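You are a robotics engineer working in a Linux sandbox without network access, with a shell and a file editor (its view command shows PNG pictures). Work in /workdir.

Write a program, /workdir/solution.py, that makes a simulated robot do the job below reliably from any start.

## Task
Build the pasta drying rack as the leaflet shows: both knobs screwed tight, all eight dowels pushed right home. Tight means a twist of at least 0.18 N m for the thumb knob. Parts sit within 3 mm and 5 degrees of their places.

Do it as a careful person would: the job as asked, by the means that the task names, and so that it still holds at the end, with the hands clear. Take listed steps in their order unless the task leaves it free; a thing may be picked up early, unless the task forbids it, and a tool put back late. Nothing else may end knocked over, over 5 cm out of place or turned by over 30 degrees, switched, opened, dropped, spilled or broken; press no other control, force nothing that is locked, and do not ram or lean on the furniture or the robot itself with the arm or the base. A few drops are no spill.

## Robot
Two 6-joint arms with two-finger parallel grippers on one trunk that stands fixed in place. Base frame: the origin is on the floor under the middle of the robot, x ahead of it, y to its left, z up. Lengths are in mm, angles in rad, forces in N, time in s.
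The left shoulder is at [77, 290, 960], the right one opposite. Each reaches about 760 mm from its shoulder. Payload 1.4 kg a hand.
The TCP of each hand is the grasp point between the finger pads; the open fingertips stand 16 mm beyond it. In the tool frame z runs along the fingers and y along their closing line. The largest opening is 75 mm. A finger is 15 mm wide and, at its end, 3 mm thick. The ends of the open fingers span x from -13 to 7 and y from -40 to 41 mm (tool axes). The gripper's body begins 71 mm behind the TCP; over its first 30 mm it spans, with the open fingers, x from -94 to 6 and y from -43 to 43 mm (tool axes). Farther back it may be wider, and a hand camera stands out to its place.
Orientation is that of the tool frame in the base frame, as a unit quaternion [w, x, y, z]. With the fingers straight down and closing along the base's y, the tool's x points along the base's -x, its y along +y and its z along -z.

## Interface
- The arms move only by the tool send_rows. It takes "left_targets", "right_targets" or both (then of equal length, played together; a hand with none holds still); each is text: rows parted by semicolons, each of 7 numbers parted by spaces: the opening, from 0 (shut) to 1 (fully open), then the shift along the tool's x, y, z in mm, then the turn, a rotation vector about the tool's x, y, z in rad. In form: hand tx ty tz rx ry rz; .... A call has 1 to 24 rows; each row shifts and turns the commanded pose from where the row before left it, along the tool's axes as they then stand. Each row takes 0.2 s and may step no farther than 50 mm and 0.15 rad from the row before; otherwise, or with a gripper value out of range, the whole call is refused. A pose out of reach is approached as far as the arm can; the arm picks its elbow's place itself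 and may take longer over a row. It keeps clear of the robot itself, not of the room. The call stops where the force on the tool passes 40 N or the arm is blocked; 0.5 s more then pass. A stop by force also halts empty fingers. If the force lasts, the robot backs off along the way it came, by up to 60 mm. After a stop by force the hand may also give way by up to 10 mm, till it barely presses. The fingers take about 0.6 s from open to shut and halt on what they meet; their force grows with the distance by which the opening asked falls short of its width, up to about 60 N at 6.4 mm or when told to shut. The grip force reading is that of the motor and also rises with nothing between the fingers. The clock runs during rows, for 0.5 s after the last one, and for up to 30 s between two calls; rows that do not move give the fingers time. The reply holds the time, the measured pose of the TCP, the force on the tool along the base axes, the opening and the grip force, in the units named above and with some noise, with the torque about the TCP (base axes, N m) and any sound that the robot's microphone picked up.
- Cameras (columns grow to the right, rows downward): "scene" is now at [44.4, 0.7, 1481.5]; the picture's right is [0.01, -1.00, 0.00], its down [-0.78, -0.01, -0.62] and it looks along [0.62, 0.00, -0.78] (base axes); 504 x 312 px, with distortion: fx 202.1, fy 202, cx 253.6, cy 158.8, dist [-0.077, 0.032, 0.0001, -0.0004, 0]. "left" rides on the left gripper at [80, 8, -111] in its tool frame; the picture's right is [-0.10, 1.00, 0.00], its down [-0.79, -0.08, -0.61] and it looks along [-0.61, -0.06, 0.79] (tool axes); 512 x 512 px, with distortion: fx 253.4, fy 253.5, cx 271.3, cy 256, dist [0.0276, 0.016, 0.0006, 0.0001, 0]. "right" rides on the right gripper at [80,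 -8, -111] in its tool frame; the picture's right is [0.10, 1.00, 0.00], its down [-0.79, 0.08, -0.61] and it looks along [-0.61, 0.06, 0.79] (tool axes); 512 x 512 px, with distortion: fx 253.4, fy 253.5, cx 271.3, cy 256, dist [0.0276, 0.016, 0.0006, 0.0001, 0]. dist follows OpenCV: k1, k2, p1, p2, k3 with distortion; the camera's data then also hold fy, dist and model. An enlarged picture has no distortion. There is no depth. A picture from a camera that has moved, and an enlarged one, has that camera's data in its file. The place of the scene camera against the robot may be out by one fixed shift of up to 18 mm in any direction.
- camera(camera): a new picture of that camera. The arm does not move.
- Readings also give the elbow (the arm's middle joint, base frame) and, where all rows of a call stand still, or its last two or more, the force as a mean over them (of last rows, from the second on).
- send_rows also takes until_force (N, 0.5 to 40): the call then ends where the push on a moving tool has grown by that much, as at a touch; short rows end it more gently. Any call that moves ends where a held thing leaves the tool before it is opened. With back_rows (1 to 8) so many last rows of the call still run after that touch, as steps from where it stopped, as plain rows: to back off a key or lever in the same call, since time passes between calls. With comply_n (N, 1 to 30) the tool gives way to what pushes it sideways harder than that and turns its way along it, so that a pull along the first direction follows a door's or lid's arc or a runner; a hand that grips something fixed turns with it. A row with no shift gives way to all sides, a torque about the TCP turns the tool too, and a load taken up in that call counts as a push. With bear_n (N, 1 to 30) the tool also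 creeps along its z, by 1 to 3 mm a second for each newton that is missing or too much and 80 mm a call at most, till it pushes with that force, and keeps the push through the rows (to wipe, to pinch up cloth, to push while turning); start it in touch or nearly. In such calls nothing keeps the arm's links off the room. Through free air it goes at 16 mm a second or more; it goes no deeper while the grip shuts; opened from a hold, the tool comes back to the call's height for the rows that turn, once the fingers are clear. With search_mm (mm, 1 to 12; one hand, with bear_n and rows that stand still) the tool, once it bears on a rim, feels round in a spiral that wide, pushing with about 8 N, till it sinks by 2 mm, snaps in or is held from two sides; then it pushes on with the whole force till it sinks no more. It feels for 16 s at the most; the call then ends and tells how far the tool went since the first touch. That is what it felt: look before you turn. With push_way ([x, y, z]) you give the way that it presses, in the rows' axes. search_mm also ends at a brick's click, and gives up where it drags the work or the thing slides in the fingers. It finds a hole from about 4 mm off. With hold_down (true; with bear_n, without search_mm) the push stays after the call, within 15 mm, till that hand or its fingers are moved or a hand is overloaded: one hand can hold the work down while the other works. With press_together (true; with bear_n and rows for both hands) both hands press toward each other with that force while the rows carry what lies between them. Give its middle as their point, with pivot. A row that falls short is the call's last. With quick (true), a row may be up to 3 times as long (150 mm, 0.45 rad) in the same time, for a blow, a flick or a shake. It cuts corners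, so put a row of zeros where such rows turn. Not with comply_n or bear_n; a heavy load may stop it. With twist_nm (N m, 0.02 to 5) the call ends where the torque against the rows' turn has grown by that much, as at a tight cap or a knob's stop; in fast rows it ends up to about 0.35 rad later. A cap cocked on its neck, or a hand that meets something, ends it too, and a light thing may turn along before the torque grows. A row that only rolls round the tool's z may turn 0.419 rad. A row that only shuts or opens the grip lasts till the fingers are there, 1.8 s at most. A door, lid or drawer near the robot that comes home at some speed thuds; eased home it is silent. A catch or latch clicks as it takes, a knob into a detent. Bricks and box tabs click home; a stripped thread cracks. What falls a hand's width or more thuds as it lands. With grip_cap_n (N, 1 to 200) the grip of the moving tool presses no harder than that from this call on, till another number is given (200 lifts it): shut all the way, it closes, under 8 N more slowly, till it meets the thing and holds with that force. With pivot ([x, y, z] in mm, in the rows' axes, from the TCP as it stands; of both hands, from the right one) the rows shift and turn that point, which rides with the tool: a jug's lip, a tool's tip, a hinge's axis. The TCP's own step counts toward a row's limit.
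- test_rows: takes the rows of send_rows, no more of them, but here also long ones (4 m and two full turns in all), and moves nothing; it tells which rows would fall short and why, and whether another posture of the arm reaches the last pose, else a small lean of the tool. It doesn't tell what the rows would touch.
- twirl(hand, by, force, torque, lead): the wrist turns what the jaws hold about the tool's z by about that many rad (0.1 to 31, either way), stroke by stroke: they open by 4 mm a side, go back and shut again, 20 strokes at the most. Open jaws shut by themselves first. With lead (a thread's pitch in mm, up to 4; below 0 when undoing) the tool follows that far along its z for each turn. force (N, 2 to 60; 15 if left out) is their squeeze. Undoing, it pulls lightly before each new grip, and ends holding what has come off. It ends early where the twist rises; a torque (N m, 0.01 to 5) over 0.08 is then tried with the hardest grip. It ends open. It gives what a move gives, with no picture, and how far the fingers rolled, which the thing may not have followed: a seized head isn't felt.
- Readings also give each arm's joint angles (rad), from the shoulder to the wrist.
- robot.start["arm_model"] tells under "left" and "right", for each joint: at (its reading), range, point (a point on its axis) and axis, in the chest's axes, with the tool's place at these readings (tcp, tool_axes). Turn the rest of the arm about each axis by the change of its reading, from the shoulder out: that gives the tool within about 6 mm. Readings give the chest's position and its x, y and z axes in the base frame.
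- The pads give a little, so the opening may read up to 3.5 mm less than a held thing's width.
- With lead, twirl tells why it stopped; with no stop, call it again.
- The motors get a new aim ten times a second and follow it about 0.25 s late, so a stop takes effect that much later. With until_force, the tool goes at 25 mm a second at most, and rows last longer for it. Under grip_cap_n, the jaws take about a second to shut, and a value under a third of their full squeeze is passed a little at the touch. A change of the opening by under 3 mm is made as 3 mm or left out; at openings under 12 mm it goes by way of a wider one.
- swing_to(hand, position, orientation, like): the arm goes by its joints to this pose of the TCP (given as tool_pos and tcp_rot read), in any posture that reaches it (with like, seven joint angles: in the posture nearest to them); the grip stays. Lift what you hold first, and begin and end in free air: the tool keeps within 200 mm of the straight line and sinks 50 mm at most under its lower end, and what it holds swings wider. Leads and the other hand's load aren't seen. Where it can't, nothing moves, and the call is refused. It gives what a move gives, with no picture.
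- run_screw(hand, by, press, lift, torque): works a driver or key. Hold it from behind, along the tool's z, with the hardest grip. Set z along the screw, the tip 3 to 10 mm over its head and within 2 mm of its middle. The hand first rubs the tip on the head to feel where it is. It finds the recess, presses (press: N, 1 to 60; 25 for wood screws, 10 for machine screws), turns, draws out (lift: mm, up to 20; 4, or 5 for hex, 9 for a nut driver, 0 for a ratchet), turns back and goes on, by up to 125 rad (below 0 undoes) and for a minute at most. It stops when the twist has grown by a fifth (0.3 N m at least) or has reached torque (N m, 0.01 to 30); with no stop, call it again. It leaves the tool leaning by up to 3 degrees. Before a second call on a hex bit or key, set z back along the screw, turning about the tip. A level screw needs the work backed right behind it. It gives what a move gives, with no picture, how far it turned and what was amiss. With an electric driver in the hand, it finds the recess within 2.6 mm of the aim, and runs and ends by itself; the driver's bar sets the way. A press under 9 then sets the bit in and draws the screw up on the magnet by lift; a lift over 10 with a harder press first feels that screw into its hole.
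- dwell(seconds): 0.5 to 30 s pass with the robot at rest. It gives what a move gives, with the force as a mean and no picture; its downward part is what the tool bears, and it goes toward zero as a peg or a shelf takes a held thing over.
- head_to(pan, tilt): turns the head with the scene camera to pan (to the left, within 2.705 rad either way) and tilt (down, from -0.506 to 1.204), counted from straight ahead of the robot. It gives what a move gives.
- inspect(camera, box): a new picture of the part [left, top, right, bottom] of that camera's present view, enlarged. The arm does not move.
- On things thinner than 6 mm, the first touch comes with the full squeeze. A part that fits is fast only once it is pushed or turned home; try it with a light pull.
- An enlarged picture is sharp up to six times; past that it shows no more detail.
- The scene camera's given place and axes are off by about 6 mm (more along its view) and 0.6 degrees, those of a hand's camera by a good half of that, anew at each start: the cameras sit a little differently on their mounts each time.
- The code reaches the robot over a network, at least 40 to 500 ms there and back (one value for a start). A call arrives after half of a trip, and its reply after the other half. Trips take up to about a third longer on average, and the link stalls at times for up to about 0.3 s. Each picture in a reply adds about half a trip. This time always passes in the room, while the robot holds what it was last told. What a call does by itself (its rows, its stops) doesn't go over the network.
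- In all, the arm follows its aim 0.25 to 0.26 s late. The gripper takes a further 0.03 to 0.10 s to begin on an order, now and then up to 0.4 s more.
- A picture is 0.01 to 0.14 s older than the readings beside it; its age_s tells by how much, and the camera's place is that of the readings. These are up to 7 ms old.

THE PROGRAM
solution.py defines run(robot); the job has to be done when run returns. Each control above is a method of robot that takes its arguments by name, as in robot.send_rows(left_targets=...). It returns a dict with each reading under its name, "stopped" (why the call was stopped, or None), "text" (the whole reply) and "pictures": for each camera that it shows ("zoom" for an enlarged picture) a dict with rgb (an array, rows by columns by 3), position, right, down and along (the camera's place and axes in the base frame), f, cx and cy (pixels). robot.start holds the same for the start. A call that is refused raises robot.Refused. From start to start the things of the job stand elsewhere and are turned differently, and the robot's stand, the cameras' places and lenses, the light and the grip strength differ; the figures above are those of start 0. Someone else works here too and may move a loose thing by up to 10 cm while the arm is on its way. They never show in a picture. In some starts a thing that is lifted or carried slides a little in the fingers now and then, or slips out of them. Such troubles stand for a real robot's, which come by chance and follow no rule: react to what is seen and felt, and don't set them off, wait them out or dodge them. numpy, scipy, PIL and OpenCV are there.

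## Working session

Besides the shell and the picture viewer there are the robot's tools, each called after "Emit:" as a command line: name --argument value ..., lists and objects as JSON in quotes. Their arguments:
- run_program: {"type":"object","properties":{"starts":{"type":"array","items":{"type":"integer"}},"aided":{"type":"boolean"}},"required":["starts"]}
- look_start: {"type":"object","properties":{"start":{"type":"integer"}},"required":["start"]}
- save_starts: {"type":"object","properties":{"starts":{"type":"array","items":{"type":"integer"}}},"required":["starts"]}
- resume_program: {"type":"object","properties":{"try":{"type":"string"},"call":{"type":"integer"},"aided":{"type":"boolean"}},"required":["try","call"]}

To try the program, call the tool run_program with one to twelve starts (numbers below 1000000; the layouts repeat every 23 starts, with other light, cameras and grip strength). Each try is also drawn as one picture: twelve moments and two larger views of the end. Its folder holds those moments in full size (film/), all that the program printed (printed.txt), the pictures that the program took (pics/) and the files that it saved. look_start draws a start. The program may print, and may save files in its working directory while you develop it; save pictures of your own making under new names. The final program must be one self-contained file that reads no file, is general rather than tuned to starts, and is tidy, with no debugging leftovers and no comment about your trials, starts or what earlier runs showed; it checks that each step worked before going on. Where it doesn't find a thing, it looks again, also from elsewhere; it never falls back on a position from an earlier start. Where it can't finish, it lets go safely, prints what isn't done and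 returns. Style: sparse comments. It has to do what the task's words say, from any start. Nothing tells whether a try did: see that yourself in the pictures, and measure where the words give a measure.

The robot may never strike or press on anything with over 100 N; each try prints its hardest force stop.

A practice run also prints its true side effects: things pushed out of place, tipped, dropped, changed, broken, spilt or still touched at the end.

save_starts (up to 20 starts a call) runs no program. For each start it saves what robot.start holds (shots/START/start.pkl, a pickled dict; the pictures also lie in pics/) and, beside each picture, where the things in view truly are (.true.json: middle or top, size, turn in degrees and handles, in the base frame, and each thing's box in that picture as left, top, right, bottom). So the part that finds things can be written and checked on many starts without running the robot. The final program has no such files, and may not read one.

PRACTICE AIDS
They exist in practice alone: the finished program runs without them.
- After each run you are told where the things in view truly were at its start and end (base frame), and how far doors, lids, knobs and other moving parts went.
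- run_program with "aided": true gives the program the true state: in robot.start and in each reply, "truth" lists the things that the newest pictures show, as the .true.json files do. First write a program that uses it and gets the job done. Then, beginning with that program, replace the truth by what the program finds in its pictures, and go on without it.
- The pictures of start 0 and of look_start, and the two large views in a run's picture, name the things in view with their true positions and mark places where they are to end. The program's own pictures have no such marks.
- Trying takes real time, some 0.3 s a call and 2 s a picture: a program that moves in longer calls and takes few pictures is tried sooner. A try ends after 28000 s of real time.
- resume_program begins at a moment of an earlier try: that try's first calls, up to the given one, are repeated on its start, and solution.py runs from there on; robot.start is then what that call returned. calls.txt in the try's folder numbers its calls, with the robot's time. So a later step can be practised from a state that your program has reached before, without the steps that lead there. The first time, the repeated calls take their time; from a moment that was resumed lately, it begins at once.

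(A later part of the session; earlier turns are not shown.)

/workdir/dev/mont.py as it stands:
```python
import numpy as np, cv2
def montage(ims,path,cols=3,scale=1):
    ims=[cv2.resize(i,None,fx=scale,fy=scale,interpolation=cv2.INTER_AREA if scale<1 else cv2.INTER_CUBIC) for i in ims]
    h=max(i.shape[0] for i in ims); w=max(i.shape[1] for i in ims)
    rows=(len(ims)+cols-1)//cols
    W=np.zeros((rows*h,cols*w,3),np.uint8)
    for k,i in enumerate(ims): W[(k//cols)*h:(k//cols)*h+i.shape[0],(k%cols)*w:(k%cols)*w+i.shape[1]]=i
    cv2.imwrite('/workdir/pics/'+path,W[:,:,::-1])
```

```bash
cd /workdir; cat src/f_*; cat dev/dbg.py; cat dev/driver.txt dev/driver_drop.txt; cat dev/brief.sh; cat dev/ed.py
```

```text
from e_fit import *

CELL, UNSEEN = 2.0, 0.25


def patch(xs, ys, z):
    return [(x, y, z) for x in xs for y in ys]


def slab_pattern(length, width, z, clear=5.0):
    """Points on a flat top, and points on either side of it that should be of another colour."""
    xs, ys = np.linspace(3 - length / 2, length / 2 - 3, 9), np.linspace(3 - width / 2, width / 2 - 3, 3)
    ends = patch((-length / 2 - clear, length / 2 + clear), ys, z)
    return patch(xs, ys, z), [patch(xs, [side * (width / 2 + clear)], z) + ends for side in (-1, 1)]


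def disc(radius, z, count=12):
    return [(radius * np.cos(t), radius * np.sin(t), z) for t in np.arange(count) * 2 * np.pi / count]


POST_PATTERN = [(x, 0, z) for x in (-9, 0) for z in (26, 38, 50, 62)], [[(0, y, z) for y in (-23, 23) for z in (26, 38, 50)]]
HOLDER_PATTERN = patch((-15,), (-12, 0, 12), 10) + patch((-8, 0), (-14, 14), 15)
REST_PATTERN = patch((-52, 52), (-17, -13, 13, 17), 11)
KNOB_PATTERN = disc(13, 10), [disc(24, 9)]
KNOB_TOP = disc(7, 16, 6)
UNDERSIDE_PATTERN = disc(7, 10, 6) + disc(11, 10), [disc(24, 9)]
HALF_TURN = np.arange(-90, 90, 3.0) * DEG


class Survey:
    """Pictures of the work area laid out as maps seen from above, to be searched for what is not yet known.

    Besides the materials there is a map "new", of what has changed off the board since the earlier pictures.
    """

    def __init__(self, world, views, earlier):
        self.world, self.views, self.earlier, self.frame = world, views, earlier, world.board.pose()
        self.grid = np.stack(np.meshgrid(np.arange(-300, 330, CELL), np.arange(-540, 540, CELL), indexing="ij"), -1)
        self.shape, self.maps = self.grid.shape[:2], {}

    def unexplained(self, view, colour):
        free = np.ones(view.rgb.shape[:2], np.uint8)
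        boxes = [apply(body.pose(), corners(*box)) for body in self.world.bodies for box in body.shape.boxes
                 if body.is_known() and body.name != "board" and (body.name != "foot" or colour in ("red", "new"))]
        for box in boxes + [corners(*TRUNK[0]) - EX * 30]:
            uv, depth = view.project(box)
            if depth.min() > 20:
                cv2.fillConvexPoly(free, cv2.convexHull(np.clip(uv, -9000, 9000).round().astype(np.int32)), 0)
        for arm in self.world.arms.values():
            centres, radii = arm.balls(arm.true_q(), arm.width)
            for uv, depth, radius in zip(*view.project(centres[0]), radii):
                if depth > 2 * radius and np.abs(uv).max() < 3000:
                    cv2.circle(free, tuple(uv.round().astype(int).tolist()), int(radius * view.f[0] / depth), 0, -1)
        return free

    def change(self, view, earlier, P):
        now, before = view.sample(view.project(P)[0]), earlier.sample(earlier.project(P)[0])
        differs = np.abs(np.log(now + 10) - np.log(before + 10)).max(-1)
        lit = soft((now.max(-1) / (before.max(-1) + 1) - 0.7) / 0.05)
        return soft((differs - 0.12) / 0.025) * lit * earlier.shows(P) * (np.abs(self.grid) > BOARD[:2] / 2 - 20).any(-1)

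    def layer(self, colour, z):
        if (colour, z) not in self.maps:
            P = apply(self.frame, np.dstack([self.grid, np.full(self.shape, z)]))
            total, count = np.zeros((2,) + self.shape, np.float32)
            for k, view in enumerate(self.views[:len(self.earlier)] if colour == "new" else self.views):
                uv, depth = view.project(P)
                uv = np.clip(uv, -10, 5000).astype(np.float32)
                shown = cv2.remap(self.unexplained(view, colour), uv[..., 0], uv[..., 1], cv2.INTER_NEAREST)
                shown = shown * (depth > 20) * (view.f[0] / np.maximum(depth, 20)) ** 2
                total += shown * (self.change(view, self.earlier[k], P) if colour == "new"
                                  else likeness(view.sample(uv), colour, view.camera.cast))
                count += shown
            self.maps[colour, z] = np.where(count > 0, total / np.maximum(count, 1e-6), UNSEEN).astype(np.float32)
        return self.maps[colour, z]

    def mean(self, colour, points, yaw=0.0):
        total = np.zeros(self.shape, np.float32)
        for x, y, z in np.array(points) @ rot(EZ * yaw).T:
            move = np.float32([[1, 0, -round(y / CELL)], [0, 1, -round(x / CELL)]])
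            total += cv2.warpAffine(self.layer(colour, round(z)), move, self.shape[::-1], flags=cv2.INTER_NEAREST, borderValue=UNSEEN)
        return total / len(points)

    def at(self, colour, points, X):
        cell = np.round((X[:2, 3] - self.grid[0, 0]) / CELL).astype(int)
        return self.mean(colour, points, heading(X))[tuple(cell)]

    def search(self, colour, inside, sides, yaws=(0.0,), count=1, apart=25.0, bonus=0.0):
        """The best places as (score, pose on the board)."""
        best, turn = np.full(self.shape, -9, np.float32), np.zeros(self.shape)
        for yaw in yaws:
            score = self.mean(colour, inside, yaw) - np.max([self.mean(colour, side, yaw) for side in sides], 0) + bonus
            turn[score > best] = yaw
            best = np.maximum(best, score)
        span, found = np.abs(np.array(inside)).max(0)[:2] + apart, []
        for _ in range(count):
            at = np.unravel_index(best.argmax(), self.shape)
            X = flat(np.r_[self.grid[at], 0], turn[at])
            found.append((float(best[at]), X))
            best[(np.abs((self.grid - self.grid[at]) @ X[:2, :2]) < span).all(-1)] = -9
        return found


def find_board(view):
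    """The board's pose from its blue outline; its known size gives the height."""
    blue = (likeness(cv2.blur(view.rgb, (3, 3)), "blue", view.camera.cast) > 0.5).astype(np.uint8)
    blue = cv2.morphologyEx(blue, cv2.MORPH_OPEN, np.ones((2, 2)))
    count, labels, stats, _ = cv2.connectedComponentsWithStats(blue)
    if count < 2 or stats[1:, 4].max() < 800:
        return None
    eye = view.camera.point()
    level = eye[2] - 700
    clouds = {k: view.on_level(np.argwhere(labels == k)[:, ::-1], level)[:, :2]
              for k in range(1, count) if stats[k, 4] > 0.1 * stats[1:, 4].max()}
    main = clouds[1 + stats[1:, 4].argmax()].mean(0)
    cloud = np.vstack([c for c in clouds.values() if (np.abs(c.mean(0) - main) < BOARD[:2] * [0.5, 0.8]).all()])
    centre, size, angle = cv2.minAreaRect(cloud.astype(np.float32))
    if abs(max(size) / max(min(size), 1) / (BOARD[1] / BOARD[0]) - 1) > 0.12:
        return None
    place = eye + (np.r_[centre, level] - eye) * BOARD[1] / max(size)
    return flat(place, wrap(angle * DEG + (np.pi / 2 if size[0] > size[1] else 0), np.pi))
VERBOSE=False
import re,sys,pickle,time,os,glob,traceback; sys.path.insert(0,'/workdir/src')
import importlib
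last=sorted(glob.glob('/workdir/src/[a-z]_*.py'))[-1]
globals().update({k:v for k,v in vars(importlib.import_module(os.path.basename(last)[:-3])).items() if not k.startswith('__')})
from mont import montage
np.set_printoptions(precision=2,suppress=True,linewidth=200)
def overlay(w,view,bodies=None):
    bodies=[b for b in bodies or w.bodies if b.known and b.shape.colour]
    im=view.rgb.astype(np.uint8).copy()
    s=w.matches(view,bodies,3)
    for u,o,st,sg in zip(s['uv'],s['offset'],s['strength'],s['sigma']):
        ok=st>.2 and abs(o)<0.8+1.3*sg
        cv2.circle(im,tuple((u*16).astype(int).tolist()),14,(0,255,0) if ok else (255,0,255),-1,cv2.LINE_AA,4)
    return im
CENTRE={'post':(0,0,112),'knob':(0,0,8.5),'board':(0,0,2)}
def compare(job,names=None):
    out=[]
    for b in job.world.bodies:
        if not b.shape.colour or not b.known or (names and b.name not in names): continue
        c=b.point(*CENTRE.get(b.name,(0,0,0)))
        ts=[t for t in job.truth.values() if t['name'].endswith(b.name)]
        if ts:
            t=min(ts,key=lambda t:np.linalg.norm(c-t['centre']))
            out.append('%s %s'%(b.name,np.round(c-t['centre'],1)))
    print('  est-true:',' '.join(out))
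def watch(job,pics=True,fits=True):
    """Logs fits, calls and overlays of a job."""
    job.truth={}; job.count=0; job.nfit=0; t0=time.time()
    os.makedirs('ov',exist_ok=True)
    fit=job.world.fit; call=job.call
    def call2(name,**k):
        r=call(name,**k); job.count+=1
        if r.get('truth') is not None and 'pictures' in r and r['pictures']:
            if job.truth_clock!=job.reply['clock']: job.truth={}
            job.truth_clock=job.reply['clock']
            for t in r['truth']: job.truth[t['name'],tuple(t['centre'])]=t
        if any(w in r.get('text','') for w in ('thud','click','crack','sound')): print('  [%d] HEARD'%job.count,[l for l in r['text'].split('\n') if any(w in l for w in ('thud','click','crack','sound'))])
        if r.get('stopped'): print('  [%d] STOPPED'%job.count,r['stopped'])
        if name in ('send_rows','swing_to'):
            odd=[l for l in r['text'].split('\n') if l.strip() and not l.startswith(('left_','right_','chest','head','clock','truth'))]
            a=job.world.arms[k.get('hand') or ('left' if 'left_targets' in k else 'right')]
            d,w=gap(a.read_pose,a.aim)
            if VERBOSE or any(re.search('short|reach|limit|clear|block|stop',l) for l in odd) or np.linalg.norm(d)>16: print('  [%d] TEXT'%job.count,a.side,'lag',d.round(1),(w/DEG).round(1),'q',a.q.round(2),odd)
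        return r
    def fit2(views,bodies=None,*a):
        t=time.time(); rep=fit(views,bodies,*a); job.nfit+=1
        if fits: print('  fit%d [%d] %s t=%.0f (%.1fs) s=%.1f'%(job.nfit,job.count,'+'.join(v.camera.name[0]+'%.0f'%(v.f[0]/250) for v in views),job.reply['clock'],time.time()-t,job.world.surprise),' '.join('%s:%.2f/%d'%(b.name[:2],a,n) for b,(a,n) in rep.items() if n>2))
        if pics:
            for i,v in enumerate(views): cv2.imwrite('ov/%03d_%d.jpg'%(job.nfit,i),overlay(job.world,v,bodies)[:,:,::-1],[1,92])
        return rep
    job.truth_clock=-1; job.call=call2; job.world.fit=fit2; job.world.surprise=0
def arms(job):
    for a in (job.left,job.right):
        sd=np.sqrt(np.diag(job.world.filter.P))
        print('  ',a.side,a.value[:3],a.value[3:14]/DEG,'sd',sd[a.index][:3],sd[a.index][3:14]/DEG,'cam',a.camera.value[:3,3],sd[a.camera.index][:3],a.camera.cast)
def save(job,name):
    """Checkpoint for resume_program."""
    d={k:v for k,v in job.__dict__.items() if k not in ('robot','call')}
    fit=job.world.__dict__.pop('fit')
    os.makedirs('/workdir/ck',exist_ok=True)
    pickle.dump(d,open('/workdir/ck/%s.pkl'%name,'wb'))
    job.world.fit=fit
    print('CHECKPOINT',name,'call',job.count,'t',job.reply['clock'])
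def load(cls,robot,name,**k):
    job=cls.__new__(cls); job.__dict__.update(pickle.load(open('/workdir/ck/%s.pkl'%name,'rb'))); job.robot=robot
    c,n=job.count,job.nfit
    print('LOADED',name,'call',c,'t',job.reply['clock'],'robot t',robot.start.get('clock'))
    watch(job,**k); job.count,job.nfit=c,n
    return job
def st(job,a,tag=''):
    r=job.reply
    print('  [%d] %s pos'%(job.count,tag),a.pose()[:3,3],'lag',gap(a.read_pose,a.aim)[0],gap(a.read_pose,a.aim)[1]/DEG,'F',job.force(a),'M',r[a.side+'_moment'],'w',a.width,r[a.side+'_finger_force'])
def say(job):
    print('   >>',' | '.join(l for l in job.reply['text'].split('\n') if not l.startswith(('left_','right_','chest','head'))))
def tofile():
    sys.stdout=open('log.txt','w',buffering=1)
def steps(job):
    """Logs each step with a checkpoint before it."""
    def wrap_step(name):
        method=getattr(type(job),name)
        def step(*a):
            own={k:job.__dict__.pop(k) for k in STEPS}
            d={k:v for k,v in job.__dict__.items() if k not in ('robot','call','feed','cpu')}
            fit=job.world.__dict__.pop('fit'); pickle.dump(d,open('ck%d.pkl'%job.count,'wb')); job.world.fit=fit
            job.__dict__.update(own)
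            print('STEP',name,[x for x in a if not isinstance(x,Body)],'call',job.count,'t %.0f'%job.reply['clock'],'real %.0f'%(time.time()-T0))
            try:
                r=method(job,*a)
                if name=='look_over': verdict(job,'LOOK')
                return r
            except SETBACKS:
                print('   at',' < '.join('%s:%d'%(f.name,f.lineno) for f in traceback.extract_tb(sys.exc_info()[2])[::-1][:5]),'call',job.count); raise
        return step
    T0=time.time()
    for name in STEPS: setattr(job,name,wrap_step(name))
STEPS=('set_post','set_beam','set_knob','set_dowel','recover','confirm','look_over','straighten')
def resume(robot,run,call,**k):
    job=Job.__new__(Job); job.__dict__.update(pickle.load(open(glob.glob('/workdir/runs/%s*/ck%d.pkl'%(run,call))[0],'rb'))); job.robot=robot; job.feed=None
    if 'board' in job.__dict__: job.world.board=job.__dict__.pop('board')
    for b in job.world.bodies:
        if b.shape is not None: b.shape=type(b.shape)()
    if 'askew' not in job.__dict__:
        job.askew=[]; job.offsets={}; job.nudges=Counter(); job.engaged=None; job.first_views=job.__dict__.get('first_views',[])
        for d in job.dowels:
            if d.fitted:
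                S=job.seats[d]; new=job.dowel_seat(round(S[0,3]),np.sign(S[1,3])); U=inv(S)@new
                d.relabel(U); job.seats[d]=new; job.holds[d]=(job.holds[d][0],inv(U)@job.holds[d][1])
    if isinstance(job.tight,set): job.tight={k:0 for k in job.tight}
    job.askew=list(job.askew); job.offsets=job.__dict__.get('offsets',{})
    c,n=job.count,job.nfit
    print('LOADED call',c,'t',job.reply['clock'],'robot t',robot.start.get('clock'))
    watch(job,**k); job.count,job.nfit=c,n; steps(job)
    return job
class Done(BaseException): pass
def drops(job,plan):
    """plan: list of (name, fraction of the way to the seat, or None to skip); opens the fingers behind the job's back."""
    plan=list(plan); arrive=Feed.arrive
    def arrive2(self,*w):
        hit=next((p for p in plan if p[0]==self.body.name),None)
        def play2(arm,aims):
            if arm is not self.arm or len(aims)<3: return Job.play(job,arm,aims)
            del job.play; b=arm.held; k=int(round(len(aims)*hit[1])); aims=aims+[aims[-1]]*max(0,k+4-len(aims))
            if k: job.play(arm,aims[:k])
            print('DROP',b.name,hit[1],'at',b.point(*b.shape.middle),'call',job.count)
            arm.opening=(arm.width+10)/75; job.play(arm,aims[k:k+2]); arm.opening=0
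            try: return job.play(arm,aims[k+2:])
            finally:
                job.view(job.world.head)
                print('DROP  width',arm.width,[(t['centre'],t['yaw'],t['tilt']) for t in job.truth.values() if t['name'].endswith(b.name) and (b.name!='dowel' or abs(t['centre'][2]-766)>1 and t['centre'][2]<940)],'foot',job.foot.point().round())
        if hit:
            plan.remove(hit)
            if hit[1] is not None: job.play=play2
        try: return arrive(self,*w)
        finally: job.__dict__.pop('play',None)
    Feed.arrive=arrive2
def shorten(job,skip=(),until=None):
    """Leaves out steps whose words hold one of these."""
    full=Job.to_do
    Job.to_do=lambda self:[s for s in full(self) if not any(w in s[0] for w in skip)]
def along():
    fa=World.fit_along
    def fit_along(self,views,body,reach):
        t=time.time(); X=body.pose(); s=self.support(views,body,body.shape.along,1.0) if views and body.shape.along is not None else 1
        r=fa(self,views,body,reach)
        if s<0.75: print('ALONG',body.name,reach,'support %.2f'%s,'-> %.2f'%self.support(views,body,body.shape.along,1.0),'moved',(inv(X)@body.pose())[:3,3].round(1),'%.1fs'%(time.time()-t))
        return r
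    World.fit_along=fit_along
def start_number(): return int(re.search(r'start(\d+)',os.getcwd()).group(1))
def whole(robot,job=None,plan=(),skip=(),**k):
    tofile(); trace(); along()
    try:
        if job is None:
            job=Job(robot); watch(job,**k); steps(job); job.prepare(); compare(job); arms(job)
        else: job=job()
        if plan: drops(job,plan)
        if skip: shorten(job,skip)
        job.build(); job.report(); print('FINISHED call',job.count,'t',job.reply['clock']); verdict(job)
    except Exception: traceback.print_exc(file=sys.stdout)
    sys.stdout.flush(); sys.stdout=sys.__stdout__
    print(''.join(l for l in open('log.txt') if l.startswith(('DROP','TROUBLE','The rack','Not done','FINISHED','Traceback')) or 'STOPPED' in l or 'Error' in l))
def fs(f,tag=''):
    a=f.arm; j=f.job
    print('  [%d] %s out %.1f dist %.1f aside'%(j.count,tag,f.out,f.distance()),f.aside().round(1),'ang',(f.miss()[1]/DEG).round(1),'trim',f.trim[:3].round(1),(f.trim[3:]/DEG).round(1),'F',j.force(a),'w %.1f'%a.width)
def trace():
    lk=Feed.look
    def look(self,*a,**k):
        try: lk(self,*a,**k)
        finally:
            print('   look dist %.1f aside'%self.distance(),self.aside().round(1),'doubt %.2f'%self.doubt(),'in hand',self.body.value[:3,3].round(1),(rotvec(self.body.value[:3,:3])/DEG).round(1))
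    Feed.look=look
    mv=Feed.move
    def move(self,out,force=0.0,*a,**k):
        r=mv(self,out,force,*a,**k); fs(self,'F%g'%force); return r
    Feed.move=move
def truth(job,names):
    job.view(job.world.head); compare(job,names)
    print('  true:',[(t['name'][-5:],t['centre'],t['yaw'],t['tilt']) for t in job.truth.values() if t['name'].split()[-1] in names])

def verdict(job,tag='FINISHED'):
    job.view(job.world.head); T=list(job.truth.values()); g=lambda n:[t for t in T if t['name'].endswith(n)]
    if not g('beam') or not all(d.fitted for d in job.dowels): return
    c=np.array(g('beam')[0]['centre']); R=job.beam.pose()[:3,:3]
    D=np.array(sorted([R.T@(np.array(t['centre'])-c) for t in g('dowel')],key=lambda p:(p[1]<0,-p[0])))
    if len(D)!=8: print(tag,'truth dowels',D); return
    E=np.c_[D[:,0]-HOLES*2,np.abs(D[:,1])-77,D[:,2]]
    order=sorted(job.dowels,key=lambda d:(job.seats[d][1,3]<0,-job.seats[d][0,3]))
    print(tag,'truth lean',(c-g('foot')[0]['centre'])[:2],'knobs z',[t['centre'][2] for t in g('knob')],'side',E[:,0].round(1),'out',E[:,1].round(),'z',E[:,2].round())
    if tag=='LOOK': print('LOOK  est. lean %.1f'%job.beam.value[1,3],'side',np.array([d.value[0,3]-job.seats[d][0,3] for d in order]).round(1),'yaws',[t['yaw'] for t in sorted(g('dowel'),key=lambda t:((R.T@(np.array(t['centre'])-c))[1]<0,-t['centre'][0]))],g('beam')[0]['yaw'])
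import sys; sys.path.insert(0,'/workdir/dev')
from dbg import *
def run(robot): whole(robot)
import sys; sys.path.insert(0,'/workdir/dev')
from dbg import *
def run(robot):
    n=start_number(); rng=np.random.default_rng(n)
    f=lambda: round(float(rng.choice([rng.uniform(0.1,0.95),1.0],p=[0.85,0.15])),2)
    plan=([('knob',None)]*int(rng.integers(2))+[('knob',f())])*(n%2)+[('dowel',None)]*int(rng.integers(8))+[('dowel',f())]
    whole(robot,plan=plan)
#!/bin/bash
# brief.sh RUN [FROM-PATTERN]: the log without fits and feed moves
awk -v p="${2:-.}" '$0~p{on=1} on' /workdir/runs/$1*/log.txt | grep -v "^  fit\|stand off\|\] F[0-9.]* out\|look dist\|TEXT\|yaw .* twist" | cut -c1-170
def sub(f,a,b,n=1):
    f=f if '/' in f else __import__('glob').glob('/workdir/src/%s_*.py'%f)[0]
    s=open(f).read(); assert a in s,(f,a); open(f,'w').write(s.replace(a,b,n))
```

```bash
cd /workdir; sed -n 95,264p src/b_*
```

```text
    symmetries, handles, rest = [np.eye(4)], (), np.eye(4)

    def __init__(self):
        self.boxes = [(np.array(lo, float), np.array(hi, float)) for lo, hi in self.boxes]
        self.solids = self.solids or [box_planes(lo, hi) for lo, hi in self.boxes]
        self.corners = np.vstack([corners(lo, hi) for lo, hi in self.boxes])

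    def outline(self, e):
        pass

    def centre_line(self, near):
        """Points of it that end midway between the pads when it is gripped near there."""
        return [near * EX + EX * along for along in (-5, 5)]

    def across(self, way):
        """Its width for fingers that close along this way."""
        return self.width

    def settled(self, out):
        """How it sits against its seat when it is let go so far from home."""
        return shift(-self.way * out)

    def balls(self):
        found = []
        for lo, hi in self.boxes:
            cell = np.clip(np.min(hi - lo), 8, 16)
            count = np.ceil((hi - lo) / cell - 0.01).astype(int)
            size = (hi - lo) / count
            grid = np.stack(np.meshgrid(*map(np.arange, count), indexing="ij"), -1).reshape(-1, 3)
            found.append(np.c_[lo + (grid + 0.5) * size, np.full(len(grid), size.max() * 0.55)])
        return np.vstack(found)


def prism(axis, start, end, radius):
    t = np.arange(12) * np.pi / 6
    planes = np.zeros((14, 4))
    planes[:12, (axis + 1) % 3], planes[:12, (axis + 2) % 3], planes[:12, 3] = np.cos(t), np.sin(t), -radius * 0.96
    planes[12:, axis], planes[12:, 3] = (1, -1), (-end, start)
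    return planes


class Board(Shape):
    """Origin in the middle of its top; x points away from the robot."""
    colour = "blue"
    boxes = [(-BOARD * [0.5, 0.5, 1], BOARD * [0.5, 0.5, 0])]

    def outline(self, e):
        for s in (-1, 1):
            x, y = s * BOARD[0] / 2, s * BOARD[1] / 2
            e.line([x, 40 - BOARD[1] / 2, 0], [x, BOARD[1] / 2 - 40, 0], -s * EX, 0.8)
            e.line([40 - BOARD[0] / 2, y, 0], [BOARD[0] / 2 - 40, y, 0], -s * EY, 0.8)


class Foot(Shape):
    """Origin in its middle; x runs along it."""
    colour = "red"
    boxes = [(-FOOT / 2, FOOT / 2)]

    def outline(self, e):
        e.box(-FOOT / 2, FOOT / 2)
        if e.eye[2] > FOOT[2] / 2:
            for x in (-POST_SPAN, POST_SPAN):
                for out in (EX, -EX, EY, -EY):
                    middle = np.array([x, 0, FOOT[2] / 2]) + out * (SOCKET / 2 + BEVEL)
                    sight = e.eye - middle
                    if sight @ (EZ - out) > 0:
                        middle = middle + (sight / sight[2] - out - EZ) * BEVEL
                    half = np.cross(EZ, out) * SOCKET * 0.42
                    e.line(middle - half, middle + half, out, 0.2)


class Beam(Shape):
    """Origin in its middle; x runs along it, z along the studs' holes."""
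    colour, weight, width, opening = "red", 1.8, BEAM[1], 62.0
    depth, tips = STUD_TOP - POST_TOP, [(x, 0, -BEAM[2] / 2) for x in (-POST_SPAN, POST_SPAN)]
    pivot, play = (0, 0, TENON - POST_TOP - BEAM[2] / 2), ((0.3, 0.3, 0.15), (0.25, 0.05, 0.3))
    boxes, rest = [(-BEAM / 2, BEAM / 2)], shift(0, 0, BEAM[2] / 2)
    symmetries = [turned(EZ, a) @ turned(EX, b) for a in (0, 180) for b in (0, 180)]
    handles = [(abs(abs(x) - 45) / 600 + z / 80, shift(x, 0, 0) @ turned(EX, a) @ shift(0, 0, z))
               for x in (-70, -45, 0, 45, 70) for a in (0, 90) for z in (0, 12)]

    def across(self, way):
        return BEAM[np.abs(way).argmax()]

    def outline(self, e):
        e.box(-BEAM / 2, BEAM / 2)
        for s in (-1, 1):
            for x in HOLES:
                e.ring([x, s * BEAM[1] / 2, 0], s * EY, 7.0, hole=True, doubt=0.45)
            for x in (-POST_SPAN, POST_SPAN):
                e.ring([x, 0, s * BEAM[2] / 2], s * EZ, 3.3, hole=True)


class Post(Shape):
    """Origin at the tenon's end; z runs up to the stud."""
    colour, weight, middle, width, opening, depth = "wood", 0.7, (0, 0, 105), 24.0, 50.0, TENON
    along, pivot, play = EZ, (0, 0, TENON), ((0.2, 0.2, 0.1), (0.15, 0.15, 0.8))
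    boxes = [((-8, -8, 0), (8, 8, TENON)), ((-12, -12, TENON), (12, 12, POST_TOP)),
             ((-3, -3, POST_TOP), (3, 3, STUD_TOP))]
    solids = [box_planes((-7.6, -7.6, 0.3), (7.6, 7.6, TENON)),
              box_planes((-11.4, -11.4, TENON + 0.6), (11.4, 11.4, POST_TOP - 0.6)), prism(2, POST_TOP, STUD_TOP - 1, 2.6)]
    symmetries, rest = [turned(EZ, a) for a in range(0, 360, 90)], shift(-103, 0, 12) @ turned(EY, 90)
    handles = [(cost, shift(0, 0, z)) for cost, z in ((0.04, 45), (0, 75), (0.08, 110), (0.1, 142), (0.12, 170))]

    def centre_line(self, near):
        return [near * EZ + EZ * along for along in (-5, 5)]

    def outline(self, e):
        e.box(*self.boxes[0], 0.8, lambda axis, middle: middle[2] < TENON - 1)
        e.box(*self.boxes[1], 1.5)
        e.rod(EZ * (POST_TOP + 2), EZ * (STUD_TOP - 1.5), 2.8, 0.25)


class Dowel(Shape):
    """Origin in its middle; x runs along it."""
    colour, weight, width, opening = "wood", 0.1, 2 * DOWEL_R, 30.0
    way, depth, push, tips = EX, HOLE_DEPTH, 0.5, [(DOWEL_HALF, 0, 0)]
    pivot, play = (DOWEL_HALF - HOLE_DEPTH / 2, 0, 0), ((0.3, 0.2, 0.15), (0, 0.25, 1.6))
    boxes = [((-DOWEL_HALF, -DOWEL_R, -DOWEL_R), (DOWEL_HALF, DOWEL_R, DOWEL_R))]
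    solids = [prism(0, CHAMFER - DOWEL_HALF, DOWEL_HALF - CHAMFER, DOWEL_R - 0.7)]
    symmetries, rest = [turned(EZ, a) @ turned(EX, b) for a in (0, 180) for b in range(-180, 180, 10)], shift(0, 0, DOWEL_R)
    handles = [(0.03 * (x == 0), shift(x, 0, 0)) for x in (-45, 0, 45)]

    def settled(self, out):
        return turn_about(np.array(self.pivot), -EY * DROOP / max(1 - out / 17, 0.3)) @ super().settled(out)

    def outline(self, e):
        e.rod(EX * (2 - DOWEL_HALF), EX * (DOWEL_HALF - 2), DOWEL_R)
        for s in (-1, 1):
            facing = unit(e.eye - s * EX * DOWEL_HALF)[0] * s
            back = CHAMFER * (abs(facing) > 0.7)
            e.ring(s * EX * (DOWEL_HALF - back), s * EX, DOWEL_R - CHAMFER + back, doubt=0.15, far_side=facing > 0)


class Knob(Shape):
    """Origin in the middle of its underside."""
    colour, weight, middle, width, opening, along = "plain", 0.1, (0, 0, 8), 31.0, 50.0, None
    boxes = [((-15, -15, 0), (15, 15, KNOB_H))]
    solids = [prism(2, 0.3, 13, 14.3), prism(2, 13, KNOB_H - 0.3, 11.4)]
    symmetries, handles = [turned(EZ, a) for a in range(-180, 180, 10)], [(0, shift(0, 0, 7))]

    def centre_line(self, near):
        return [EZ * 2, EZ * 12]

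    def outline(self, e):
        e.ring(EZ * KNOB_H, EZ, 11.6, doubt=0.3)
        e.ring(EZ * 13.5, EZ, 14.6, doubt=0.4)
        e.ring(EZ * 0, -EZ, 15.2, doubt=0.6)
        e.ring(EZ * 0, -EZ, 3.4, hole=True, doubt=0.3)
        e.rod(EZ * 1, EZ * 12, 15.4, 0.6)


class Fingers(Shape):
    """The open fingers as their own camera sees them, in the tool frame."""
    colour, exposed = "dark", True
    boxes = [((-30, -40, -40), (6, 40, 16))]

    def outline(self, e):
        for s in (-1, 1):
            for a, b, inward in (((8.55, 39.3, 8.7), (8.55, 41.9, -6), -s * EY), ((8.55, 43.5, -15), (8.55, 53.85, -40), -s * EY),
                                 ((-10.4, 37.13, 7), (-32.9, 37.13, -26), EX)):
                e.line(np.multiply(a, (1, s, 1)), np.multiply(b, (1, s, 1)), inward, 0.05)


class Holder(Shape):
    boxes = [((-16.5, -16.5, 0), (16.5, 16.5, 16))]


class Rest(Shape):
    boxes = [((-57, -22, 0), (-47, 22, 12)), ((47, -22, 0), (57, 22, 12))]
```

```bash
cd /workdir; grep -h "pull:" runs/06*/log.txt runs/05[5-9]*/log.txt | awk '{print $9}' | sort -n | uniq -c | awk '{printf "%s ", $2} END {print ""}'; grep -l "risen 1.69" runs/*/log.txt; f=$(grep -l "risen 1.69" runs/*/log.txt | head -1); grep -n "risen 1.69" $f; awk '/risen 1.69/{n=NR} {a[NR]=$0} END{for(i=n-25;i<n+70;i++) print a[i]}' $f | cut -c1-190
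```

```text
aim 
runs/064_start465/log.txt
694:   pull: hand rose 1.85 from -0.23 risen 1.69 aim [-0.22 -1.22 12.36]
  fit383 [525] s5+r3+r2+l4 t=620 (0.7s) s=1.2 fo:1.00/35 be:0.98/601 po:0.99/53
  fit384 [525] s5+r3+r2+l4 t=620 (0.4s) s=0.3 kn:0.95/245
  fit385 [525] s5+r3+r2+l4 t=620 (0.4s) s=0.1 kn:0.95/243
   look dist 7.1 aside [ 0.7 -0.  -0. ] doubt 0.40 in hand [ 7.8  0.  17.8] [  -0.  -140.3   -0.1]
  [526] F0 out 6.8 dist 5.8 aside [ 0.8  0.6 -0. ] ang [ 0.1 -0.2 -0.2] trim [-0.5  0.5  0. ] [0.2 0.1 0.1] F [0.8 2.5 0.1] w 30.4
  [527] F0 out 5.6 dist 5.2 aside [ 1.   0.1 -0. ] ang [ 0.1 -0.2 -0.2] trim [-0.4  0.6  0. ] [0.2 0.1 0. ] F [3.6 3.2 2.5] w 30.4
  [528] F0 out 4.4 dist 4.3 aside [ 0.8  0.5 -0. ] ang [ 0.  -0.1 -0.2] trim [-0.1  0.7  0. ] [ 0.2  0.1 -0. ] F [1.4 0.2 0.9] w 30.4
  [529] F0 out 3.2 dist 4.5 aside [ 0.  -0.2 -0. ] ang [-0.1 -0.  -0.1] trim [0.  0.8 0. ] [ 0.2  0.  -0.1] F [1.3 0.6 1.4] w 30.4
  [530] F0 out 2.0 dist 2.5 aside [ 0.1 -0.2 -0. ] ang [-0.1 -0.  -0.2] trim [0.  0.7 0. ] [ 0.2  0.  -0.1] F [3.5 3.  2.4] w 30.4
  [531] F0 out 0.5 dist 1.5 aside [ 0.  0. -0.] ang [-0.1 -0.  -0.2] trim [0.  0.7 0. ] [ 0.2  0.  -0.1] F [0.3 1.4 0.3] w 30.4
  [532] F0 out -1.0 dist -0.0 aside [-0.1  0.3  0. ] ang [-0.1 -0.  -0.1] trim [0.  0.7 0. ] [ 0.2  0.  -0.1] F [0.3 1.4 1.7] w 30.4
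  [533] F0 out -2.5 dist -0.1 aside [-0.3  0.1  0. ] ang [-0.1 -0.  -0.1] trim [0.  0.7 0. ] [ 0.2  0.  -0.1] F [0.7 0.8 2. ] w 30.4
  [534] F0 out -4.0 dist -0.1 aside [ 0.1 -0.3 -0. ] ang [-0.3  0.1 -0.1] trim [0.  0.7 0. ] [ 0.2  0.  -0.1] F [0.4 1.6 3.2] w 30.4
  [535] F0 out -5.5 dist -0.3 aside [-0.4 -2.  -0. ] ang [-0.8  0.2 -0.1] trim [0.  0.7 0. ] [ 0.2  0.  -0.1] F [1.7 1.  3.9] w 30.4
  [536] F0 out -7.0 dist -0.1 aside [-0.8 -2.6 -0. ] ang [-1.   0.3 -0.2] trim [0.  0.7 0. ] [ 0.2  0.  -0.1] F [0.8 1.7 3.5] w 30.4
  [537] F0 out -8.5 dist -0.2 aside [-0.1 -3.6 -0. ] ang [-1.3  0.4 -0.3] trim [0.  0.7 0. ] [ 0.2  0.  -0.1] F [-2.2 -3.8  1. ] w 30.4
  fit386 [541] s5+r3+r2+l4 t=632 (0.8s) s=3.0 fo:1.00/36 be:0.98/570 po:0.92/53
  fit387 [541] s5+r3+r2+l4 t=632 (0.5s) s=1.5 fo:1.00/36 be:0.98/570 po:0.97/53
  fit388 [541] s5+r3+r2+l4 t=632 (0.6s) s=1.1 fo:1.00/36 be:0.98/570 po:0.95/53
  fit389 [541] s5+r3+r2+l4 t=632 (0.4s) s=1.1 kn:0.77/247
  fit390 [541] s5+r3+r2+l4 t=632 (0.8s) s=0.8 kn:0.93/244
   look dist -0.5 aside [ 0. -1.  0.] doubt 0.58 in hand [ 8.3 -0.  17.3] [  -0.2 -137.4   -0.4]
   knob rests -0.5048223025783052 [ 0.02 -1.02  0.  ]
   turned 66
  fit391 [550] l4+r2+s5 t=642 (0.5s) s=0.9 kn:0.93/95 be:0.35/326
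   pull: hand rose 1.85 from -0.23 risen 1.69 aim [-0.22 -1.22 12.36]
  [551] TEXT right lag [ 2.7  7.7 15.1] [ 2.9 -1.7  0.8] q [ 0.81 -0.    1.84  0.6   1.43 -0.06] ["right joints allow a turn about the tool's z of: [2.094, -2.094]"]
  [552] TEXT right lag [ 1.8  8.7 16.7] [ 3.1 -1.3  1.5] q [ 0.77  0.02  1.81  0.64  1.29 -0.24] ["right joints allow a turn about the tool's z of: [2.269, -1.745]"]
  [552] F0 out 20.0 dist 3.6 aside [ 2.4  9.  -0. ] ang [ 2.9 -1.3  1.6] trim [0.  0.7 0. ] [ 0.2  0.  -0.1] F [-4.  -2.3 -8.3] w 30.0
  fit392 [556] s5+r3+r2+l4 t=650 (1.3s) s=4.3 fo:0.07/38 be:0.40/599 po:0.20/61
  fit393 [556] s5+r3+r2+l4 t=650 (1.1s) s=5.3 fo:0.02/38 be:0.53/577 po:0.30/51
  fit394 [556] s5+r3+r2+l4 t=650 (0.7s) s=5.7 fo:1.00/36 be:0.97/563 po:0.62/48
  fit395 [556] s5+r3+r2+l4 t=650 (0.5s) s=1.6 kn:0.91/245
  fit396 [556] s5+r3+r2+l4 t=650 (0.6s) s=0.5 kn:0.94/245
   look dist -0.4 aside [ 1.2 -0.6 -0. ] doubt 0.56 in hand [ 7.9  0.  17.8] [  -0.1 -139.8   -0.3]
  [557] TEXT right lag [-0.2  6.6 15.6] [ 2.9 -0.9  0.9] q [ 0.74  0.05  1.74  0.74  1.24 -0.32] ["right joints allow a turn about the tool's z of: [2.443, -1.745]"]
  [557] F0 out 18.5 dist 3.4 aside [-0.4  7.1 -0. ] ang [ 2.7 -0.9  1. ] trim [0.  0.7 0. ] [ 0.2  0.  -0.1] F [-2.3 -1.4 -6.9] w 30.0
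  [558] F0 out 17.0 dist 3.3 aside [-0.1  6.8 -0. ] ang [ 2.7 -0.9  1. ] trim [0.  0.7 0. ] [ 0.2  0.  -0.1] F [-0.4  0.  -4.4] w 30.0
  [559] F0 out 15.5 dist 3.3 aside [-0.2  7.  -0. ] ang [ 2.5 -0.9  1.1] trim [0.  0.7 0. ] [ 0.2  0.  -0.1] F [-0.6  0.4 -2.9] w 30.0
  [560] F0 out 14.0 dist 3.3 aside [-0.2  7.2 -0. ] ang [ 2.5 -1.   0.9] trim [0.  0.7 0. ] [ 0.2  0.  -0.1] F [ 1.2  0.2 -2.1] w 30.0
  [561] F0 out 12.5 dist 3.1 aside [-0.2  6.9 -0. ] ang [ 2.6 -1.   0.9] trim [0.  0.7 0. ] [ 0.2  0.  -0.1] F [ 1.5  1.3 -0.6] w 30.0
  [562] F0 out 11.0 dist 2.1 aside [-0.1  6.2 -0. ] ang [ 2.4 -1.   0.9] trim [0.  0.7 0. ] [ 0.2  0.  -0.1] F [2.2 1.9 1. ] w 30.0
  [563] F0 out 9.5 dist 1.8 aside [ 0.4  6.6 -0. ] ang [ 2.4 -0.9  0.9] trim [0.  0.7 0. ] [ 0.2  0.  -0.1] F [ 1.5 -0.4  1.6] w 30.0
  [564] F0 out 8.0 dist 1.2 aside [ 1.   6.4 -0. ] ang [ 2.1 -0.8  0.9] trim [0.  0.7 0. ] [ 0.2  0.  -0.1] F [3.7 2.1 2. ] w 30.0
  [565] F0 out 6.5 dist 1.1 aside [ 0.1  6.3 -0. ] ang [ 1.9 -0.8  0.9] trim [0.  0.7 0. ] [ 0.2  0.  -0.1] F [1.3 1.1 2. ] w 30.0
  [566] F0 out 5.0 dist 0.8 aside [ 0.6  6.1 -0. ] ang [ 1.8 -0.7  0.8] trim [0.  0.7 0. ] [ 0.2  0.  -0.1] F [2.1 0.6 1.5] w 30.0
  [567] F0 out 3.5 dist 0.4 aside [ 0.5  6.2 -0. ] ang [ 1.7 -0.8  0.7] trim [0.  0.7 0. ] [ 0.2  0.  -0.1] F [0.3 1.5 2.1] w 30.0
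  [568] F0 out 2.0 dist -0.3 aside [ 0.5  5.9 -0. ] ang [ 1.5 -0.6  0.6] trim [0.  0.7 0. ] [ 0.2  0.  -0.1] F [1.  0.  1.9] w 30.0
  [569] F0 out 0.5 dist -1.0 aside [ 1.2  5.5 -0. ] ang [ 1.5 -0.6  0.6] trim [0.  0.7 0. ] [ 0.2  0.  -0.1] F [0.9 0.  2. ] w 30.0
  [570] F0 out -1.0 dist -2.9 aside [ 1.3  5.6 -0. ] ang [ 1.4 -0.5  0.6] trim [0.  0.7 0. ] [ 0.2  0.  -0.1] F [0.7 1.3 1.3] w 30.0
  [571] F0 out -2.5 dist -3.3 aside [ 1.7  5.4 -0. ] ang [ 1.1 -0.5  0.5] trim [0.  0.7 0. ] [ 0.2  0.  -0.1] F [0.9 0.2 1.8] w 30.0
  [572] F0 out -4.0 dist -3.4 aside [ 1.5  4.3 -0. ] ang [ 0.9 -0.5  0.3] trim [0.  0.7 0. ] [ 0.2  0.  -0.1] F [1.6 0.7 3.7] w 30.0
  [573] F0 out -5.5 dist -3.2 aside [ 1.8  3.4 -0. ] ang [ 0.6 -0.4  0.5] trim [0.  0.7 0. ] [ 0.2  0.  -0.1] F [4.1 1.3 5.2] w 30.0
  [574] F0 out -7.0 dist -3.2 aside [ 1.5  3.1 -0. ] ang [ 0.3 -0.2  0.6] trim [0.  0.7 0. ] [ 0.2  0.  -0.1] F [3.7 2.4 4.7] w 30.0
  [575] F0 out -8.5 dist -3.4 aside [ 2.   1.7 -0. ] ang [ 0.  -0.2  0.5] trim [0.  0.7 0. ] [ 0.2  0.  -0.1] F [ 1.7 -0.3  5.8] w 30.0
  [576] F0 out -10.0 dist -3.1 aside [ 1.6  1.  -0. ] ang [-0.2 -0.1  0.3] trim [0.  0.7 0. ] [ 0.2  0.  -0.1] F [ 1.2 -0.3  4.9] w 30.0
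  [577] F0 out -11.5 dist -3.6 aside [ 1.5  0.4 -0. ] ang [-0.6 -0.   0.3] trim [0.  0.7 0. ] [ 0.2  0.  -0.1] F [ 0.8 -0.5  8.7] w 30.0
  fit397 [581] s5+r3+r2+l4 t=670 (1.9s) s=5.6 fo:0.31/39 be:0.53/554 po:0.52/46
  fit398 [581] s5+r3+r2+l4 t=670 (0.6s) s=5.8 fo:1.00/40 be:0.97/543 po:0.86/43
  fit399 [581] s5+r3+r2+l4 t=670 (0.6s) s=2.5 fo:0.95/40 be:0.97/543 po:0.88/42
  fit400 [581] s5+r3+r2+l4 t=670 (0.4s) s=1.2 kn:0.73/252
  fit401 [581] s5+r3+r2+l4 t=670 (0.6s) s=0.8 kn:0.88/246
   look dist -3.7 aside [-0.1 -0.7  0. ] doubt 0.57 in hand [ 8.9 -0.  16.6] [  -0.3 -136.5   -0.6]
   knob rests -3.719362698568638 [-0.08 -0.7   0.02]
   turned 66
  fit402 [588] l4+r2+s5 t=679 (0.6s) s=1.6 kn:0.96/95 be:0.53/292
   pull: hand rose 2.29 from -3.48 risen -3.27 aim [ 0.05 -0.54  7.5 ]
   stand off 0 [-2. -0. -2. -2.  0. -2. -0. -2. -2.  0.]
   swing right 35.0 96.0 0.0
   stand off 0 [0. 0. 0. 0. 0. 0. 0. 0. 0. 0.]
  fit403 [595] r3 t=691 (0.8s) s=0.7 be:0.27/192 po:0.26/41 kn:0.41/82
  fit404 [595] r3 t=691 (1.0s) s=4.3 be:0.65/202 po:0.57/14 kn:0.44/87
  fit405 [595] r3 t=691 (0.9s) s=4.1 be:0.66/202 po:0.57/14 kn:0.42/87
  fit406 [598] r2 t=694 (0.4s) s=2.9 be:0.70/209 po:0.69/26 kn:0.56/61
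  fit407 [598] r2 t=694 (0.3s) s=2.5 be:0.68/207 po:0.66/26 kn:0.57/61
  fit408 [598] r2 t=694 (0.2s) s=2.4 be:0.68/207 po:0.67/26 kn:0.56/61
   stroke 0 to go 5.32 gap 6.26 trim [-0.21  0.22 -0.06]
  fit409 [603] r2 t=710 (0.4s) s=3.2 be:0.65/206 po:0.61/25 kn:0.57/62
  fit410 [603] r2 t=710 (0.6s) s=2.6 be:0.66/206 po:0.61/25 kn:0.57/62
  fit411 [603] r2 t=710 (0.5s) s=2.5 be:0.67/206 po:0.61/25 kn:0.57/62
   stroke 2 to go 4.78 gap 5.83 trim [ 0.65 -0.77 -0.03]
   at screw_down:351 < set_knob:378 < step:89 call 606
TROUBLE Trouble('the fingers missed the knob')
STEP recover [False] call 606 t 722 real 838
   stand off 1 [-4.  0. -3. -4.  0. -4.  0. -3. -4.  0.]
  fit412 [617] s3 t=730 (1.0s) s=3.2 fo:0.53/111 be:0.55/108 po:0.11/35 kn:0.16/40
  fit413 [617] s3 t=730 (0.6s) s=2.2 fo:0.99/111 be:0.99/108 po:1.00/35 kn:0.97/40
  fit414 [618] s5 t=730 (0.2s) s=0.0 do:1.00/74
  fit415 [618] s5 t=730 (0.4s) s=0.0 do:1.00/74
  fit416 [619] s5 t=730 (0.2s) s=0.1 do:1.00/68
  fit417 [619] s5 t=730 (0.1s) s=0.1 do:1.00/68
  fit418 [620] s5 t=730 (0.1s) s=0.1 do:0.99/68
  fit419 [620] s5 t=730 (0.1s) s=0.2 do:0.99/68
  fit420 [621] s5 t=730 (0.1s) s=0.1 do:1.00/74
  fit421 [621] s5 t=730 (0.1s) s=0.1 do:1.00/74
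```

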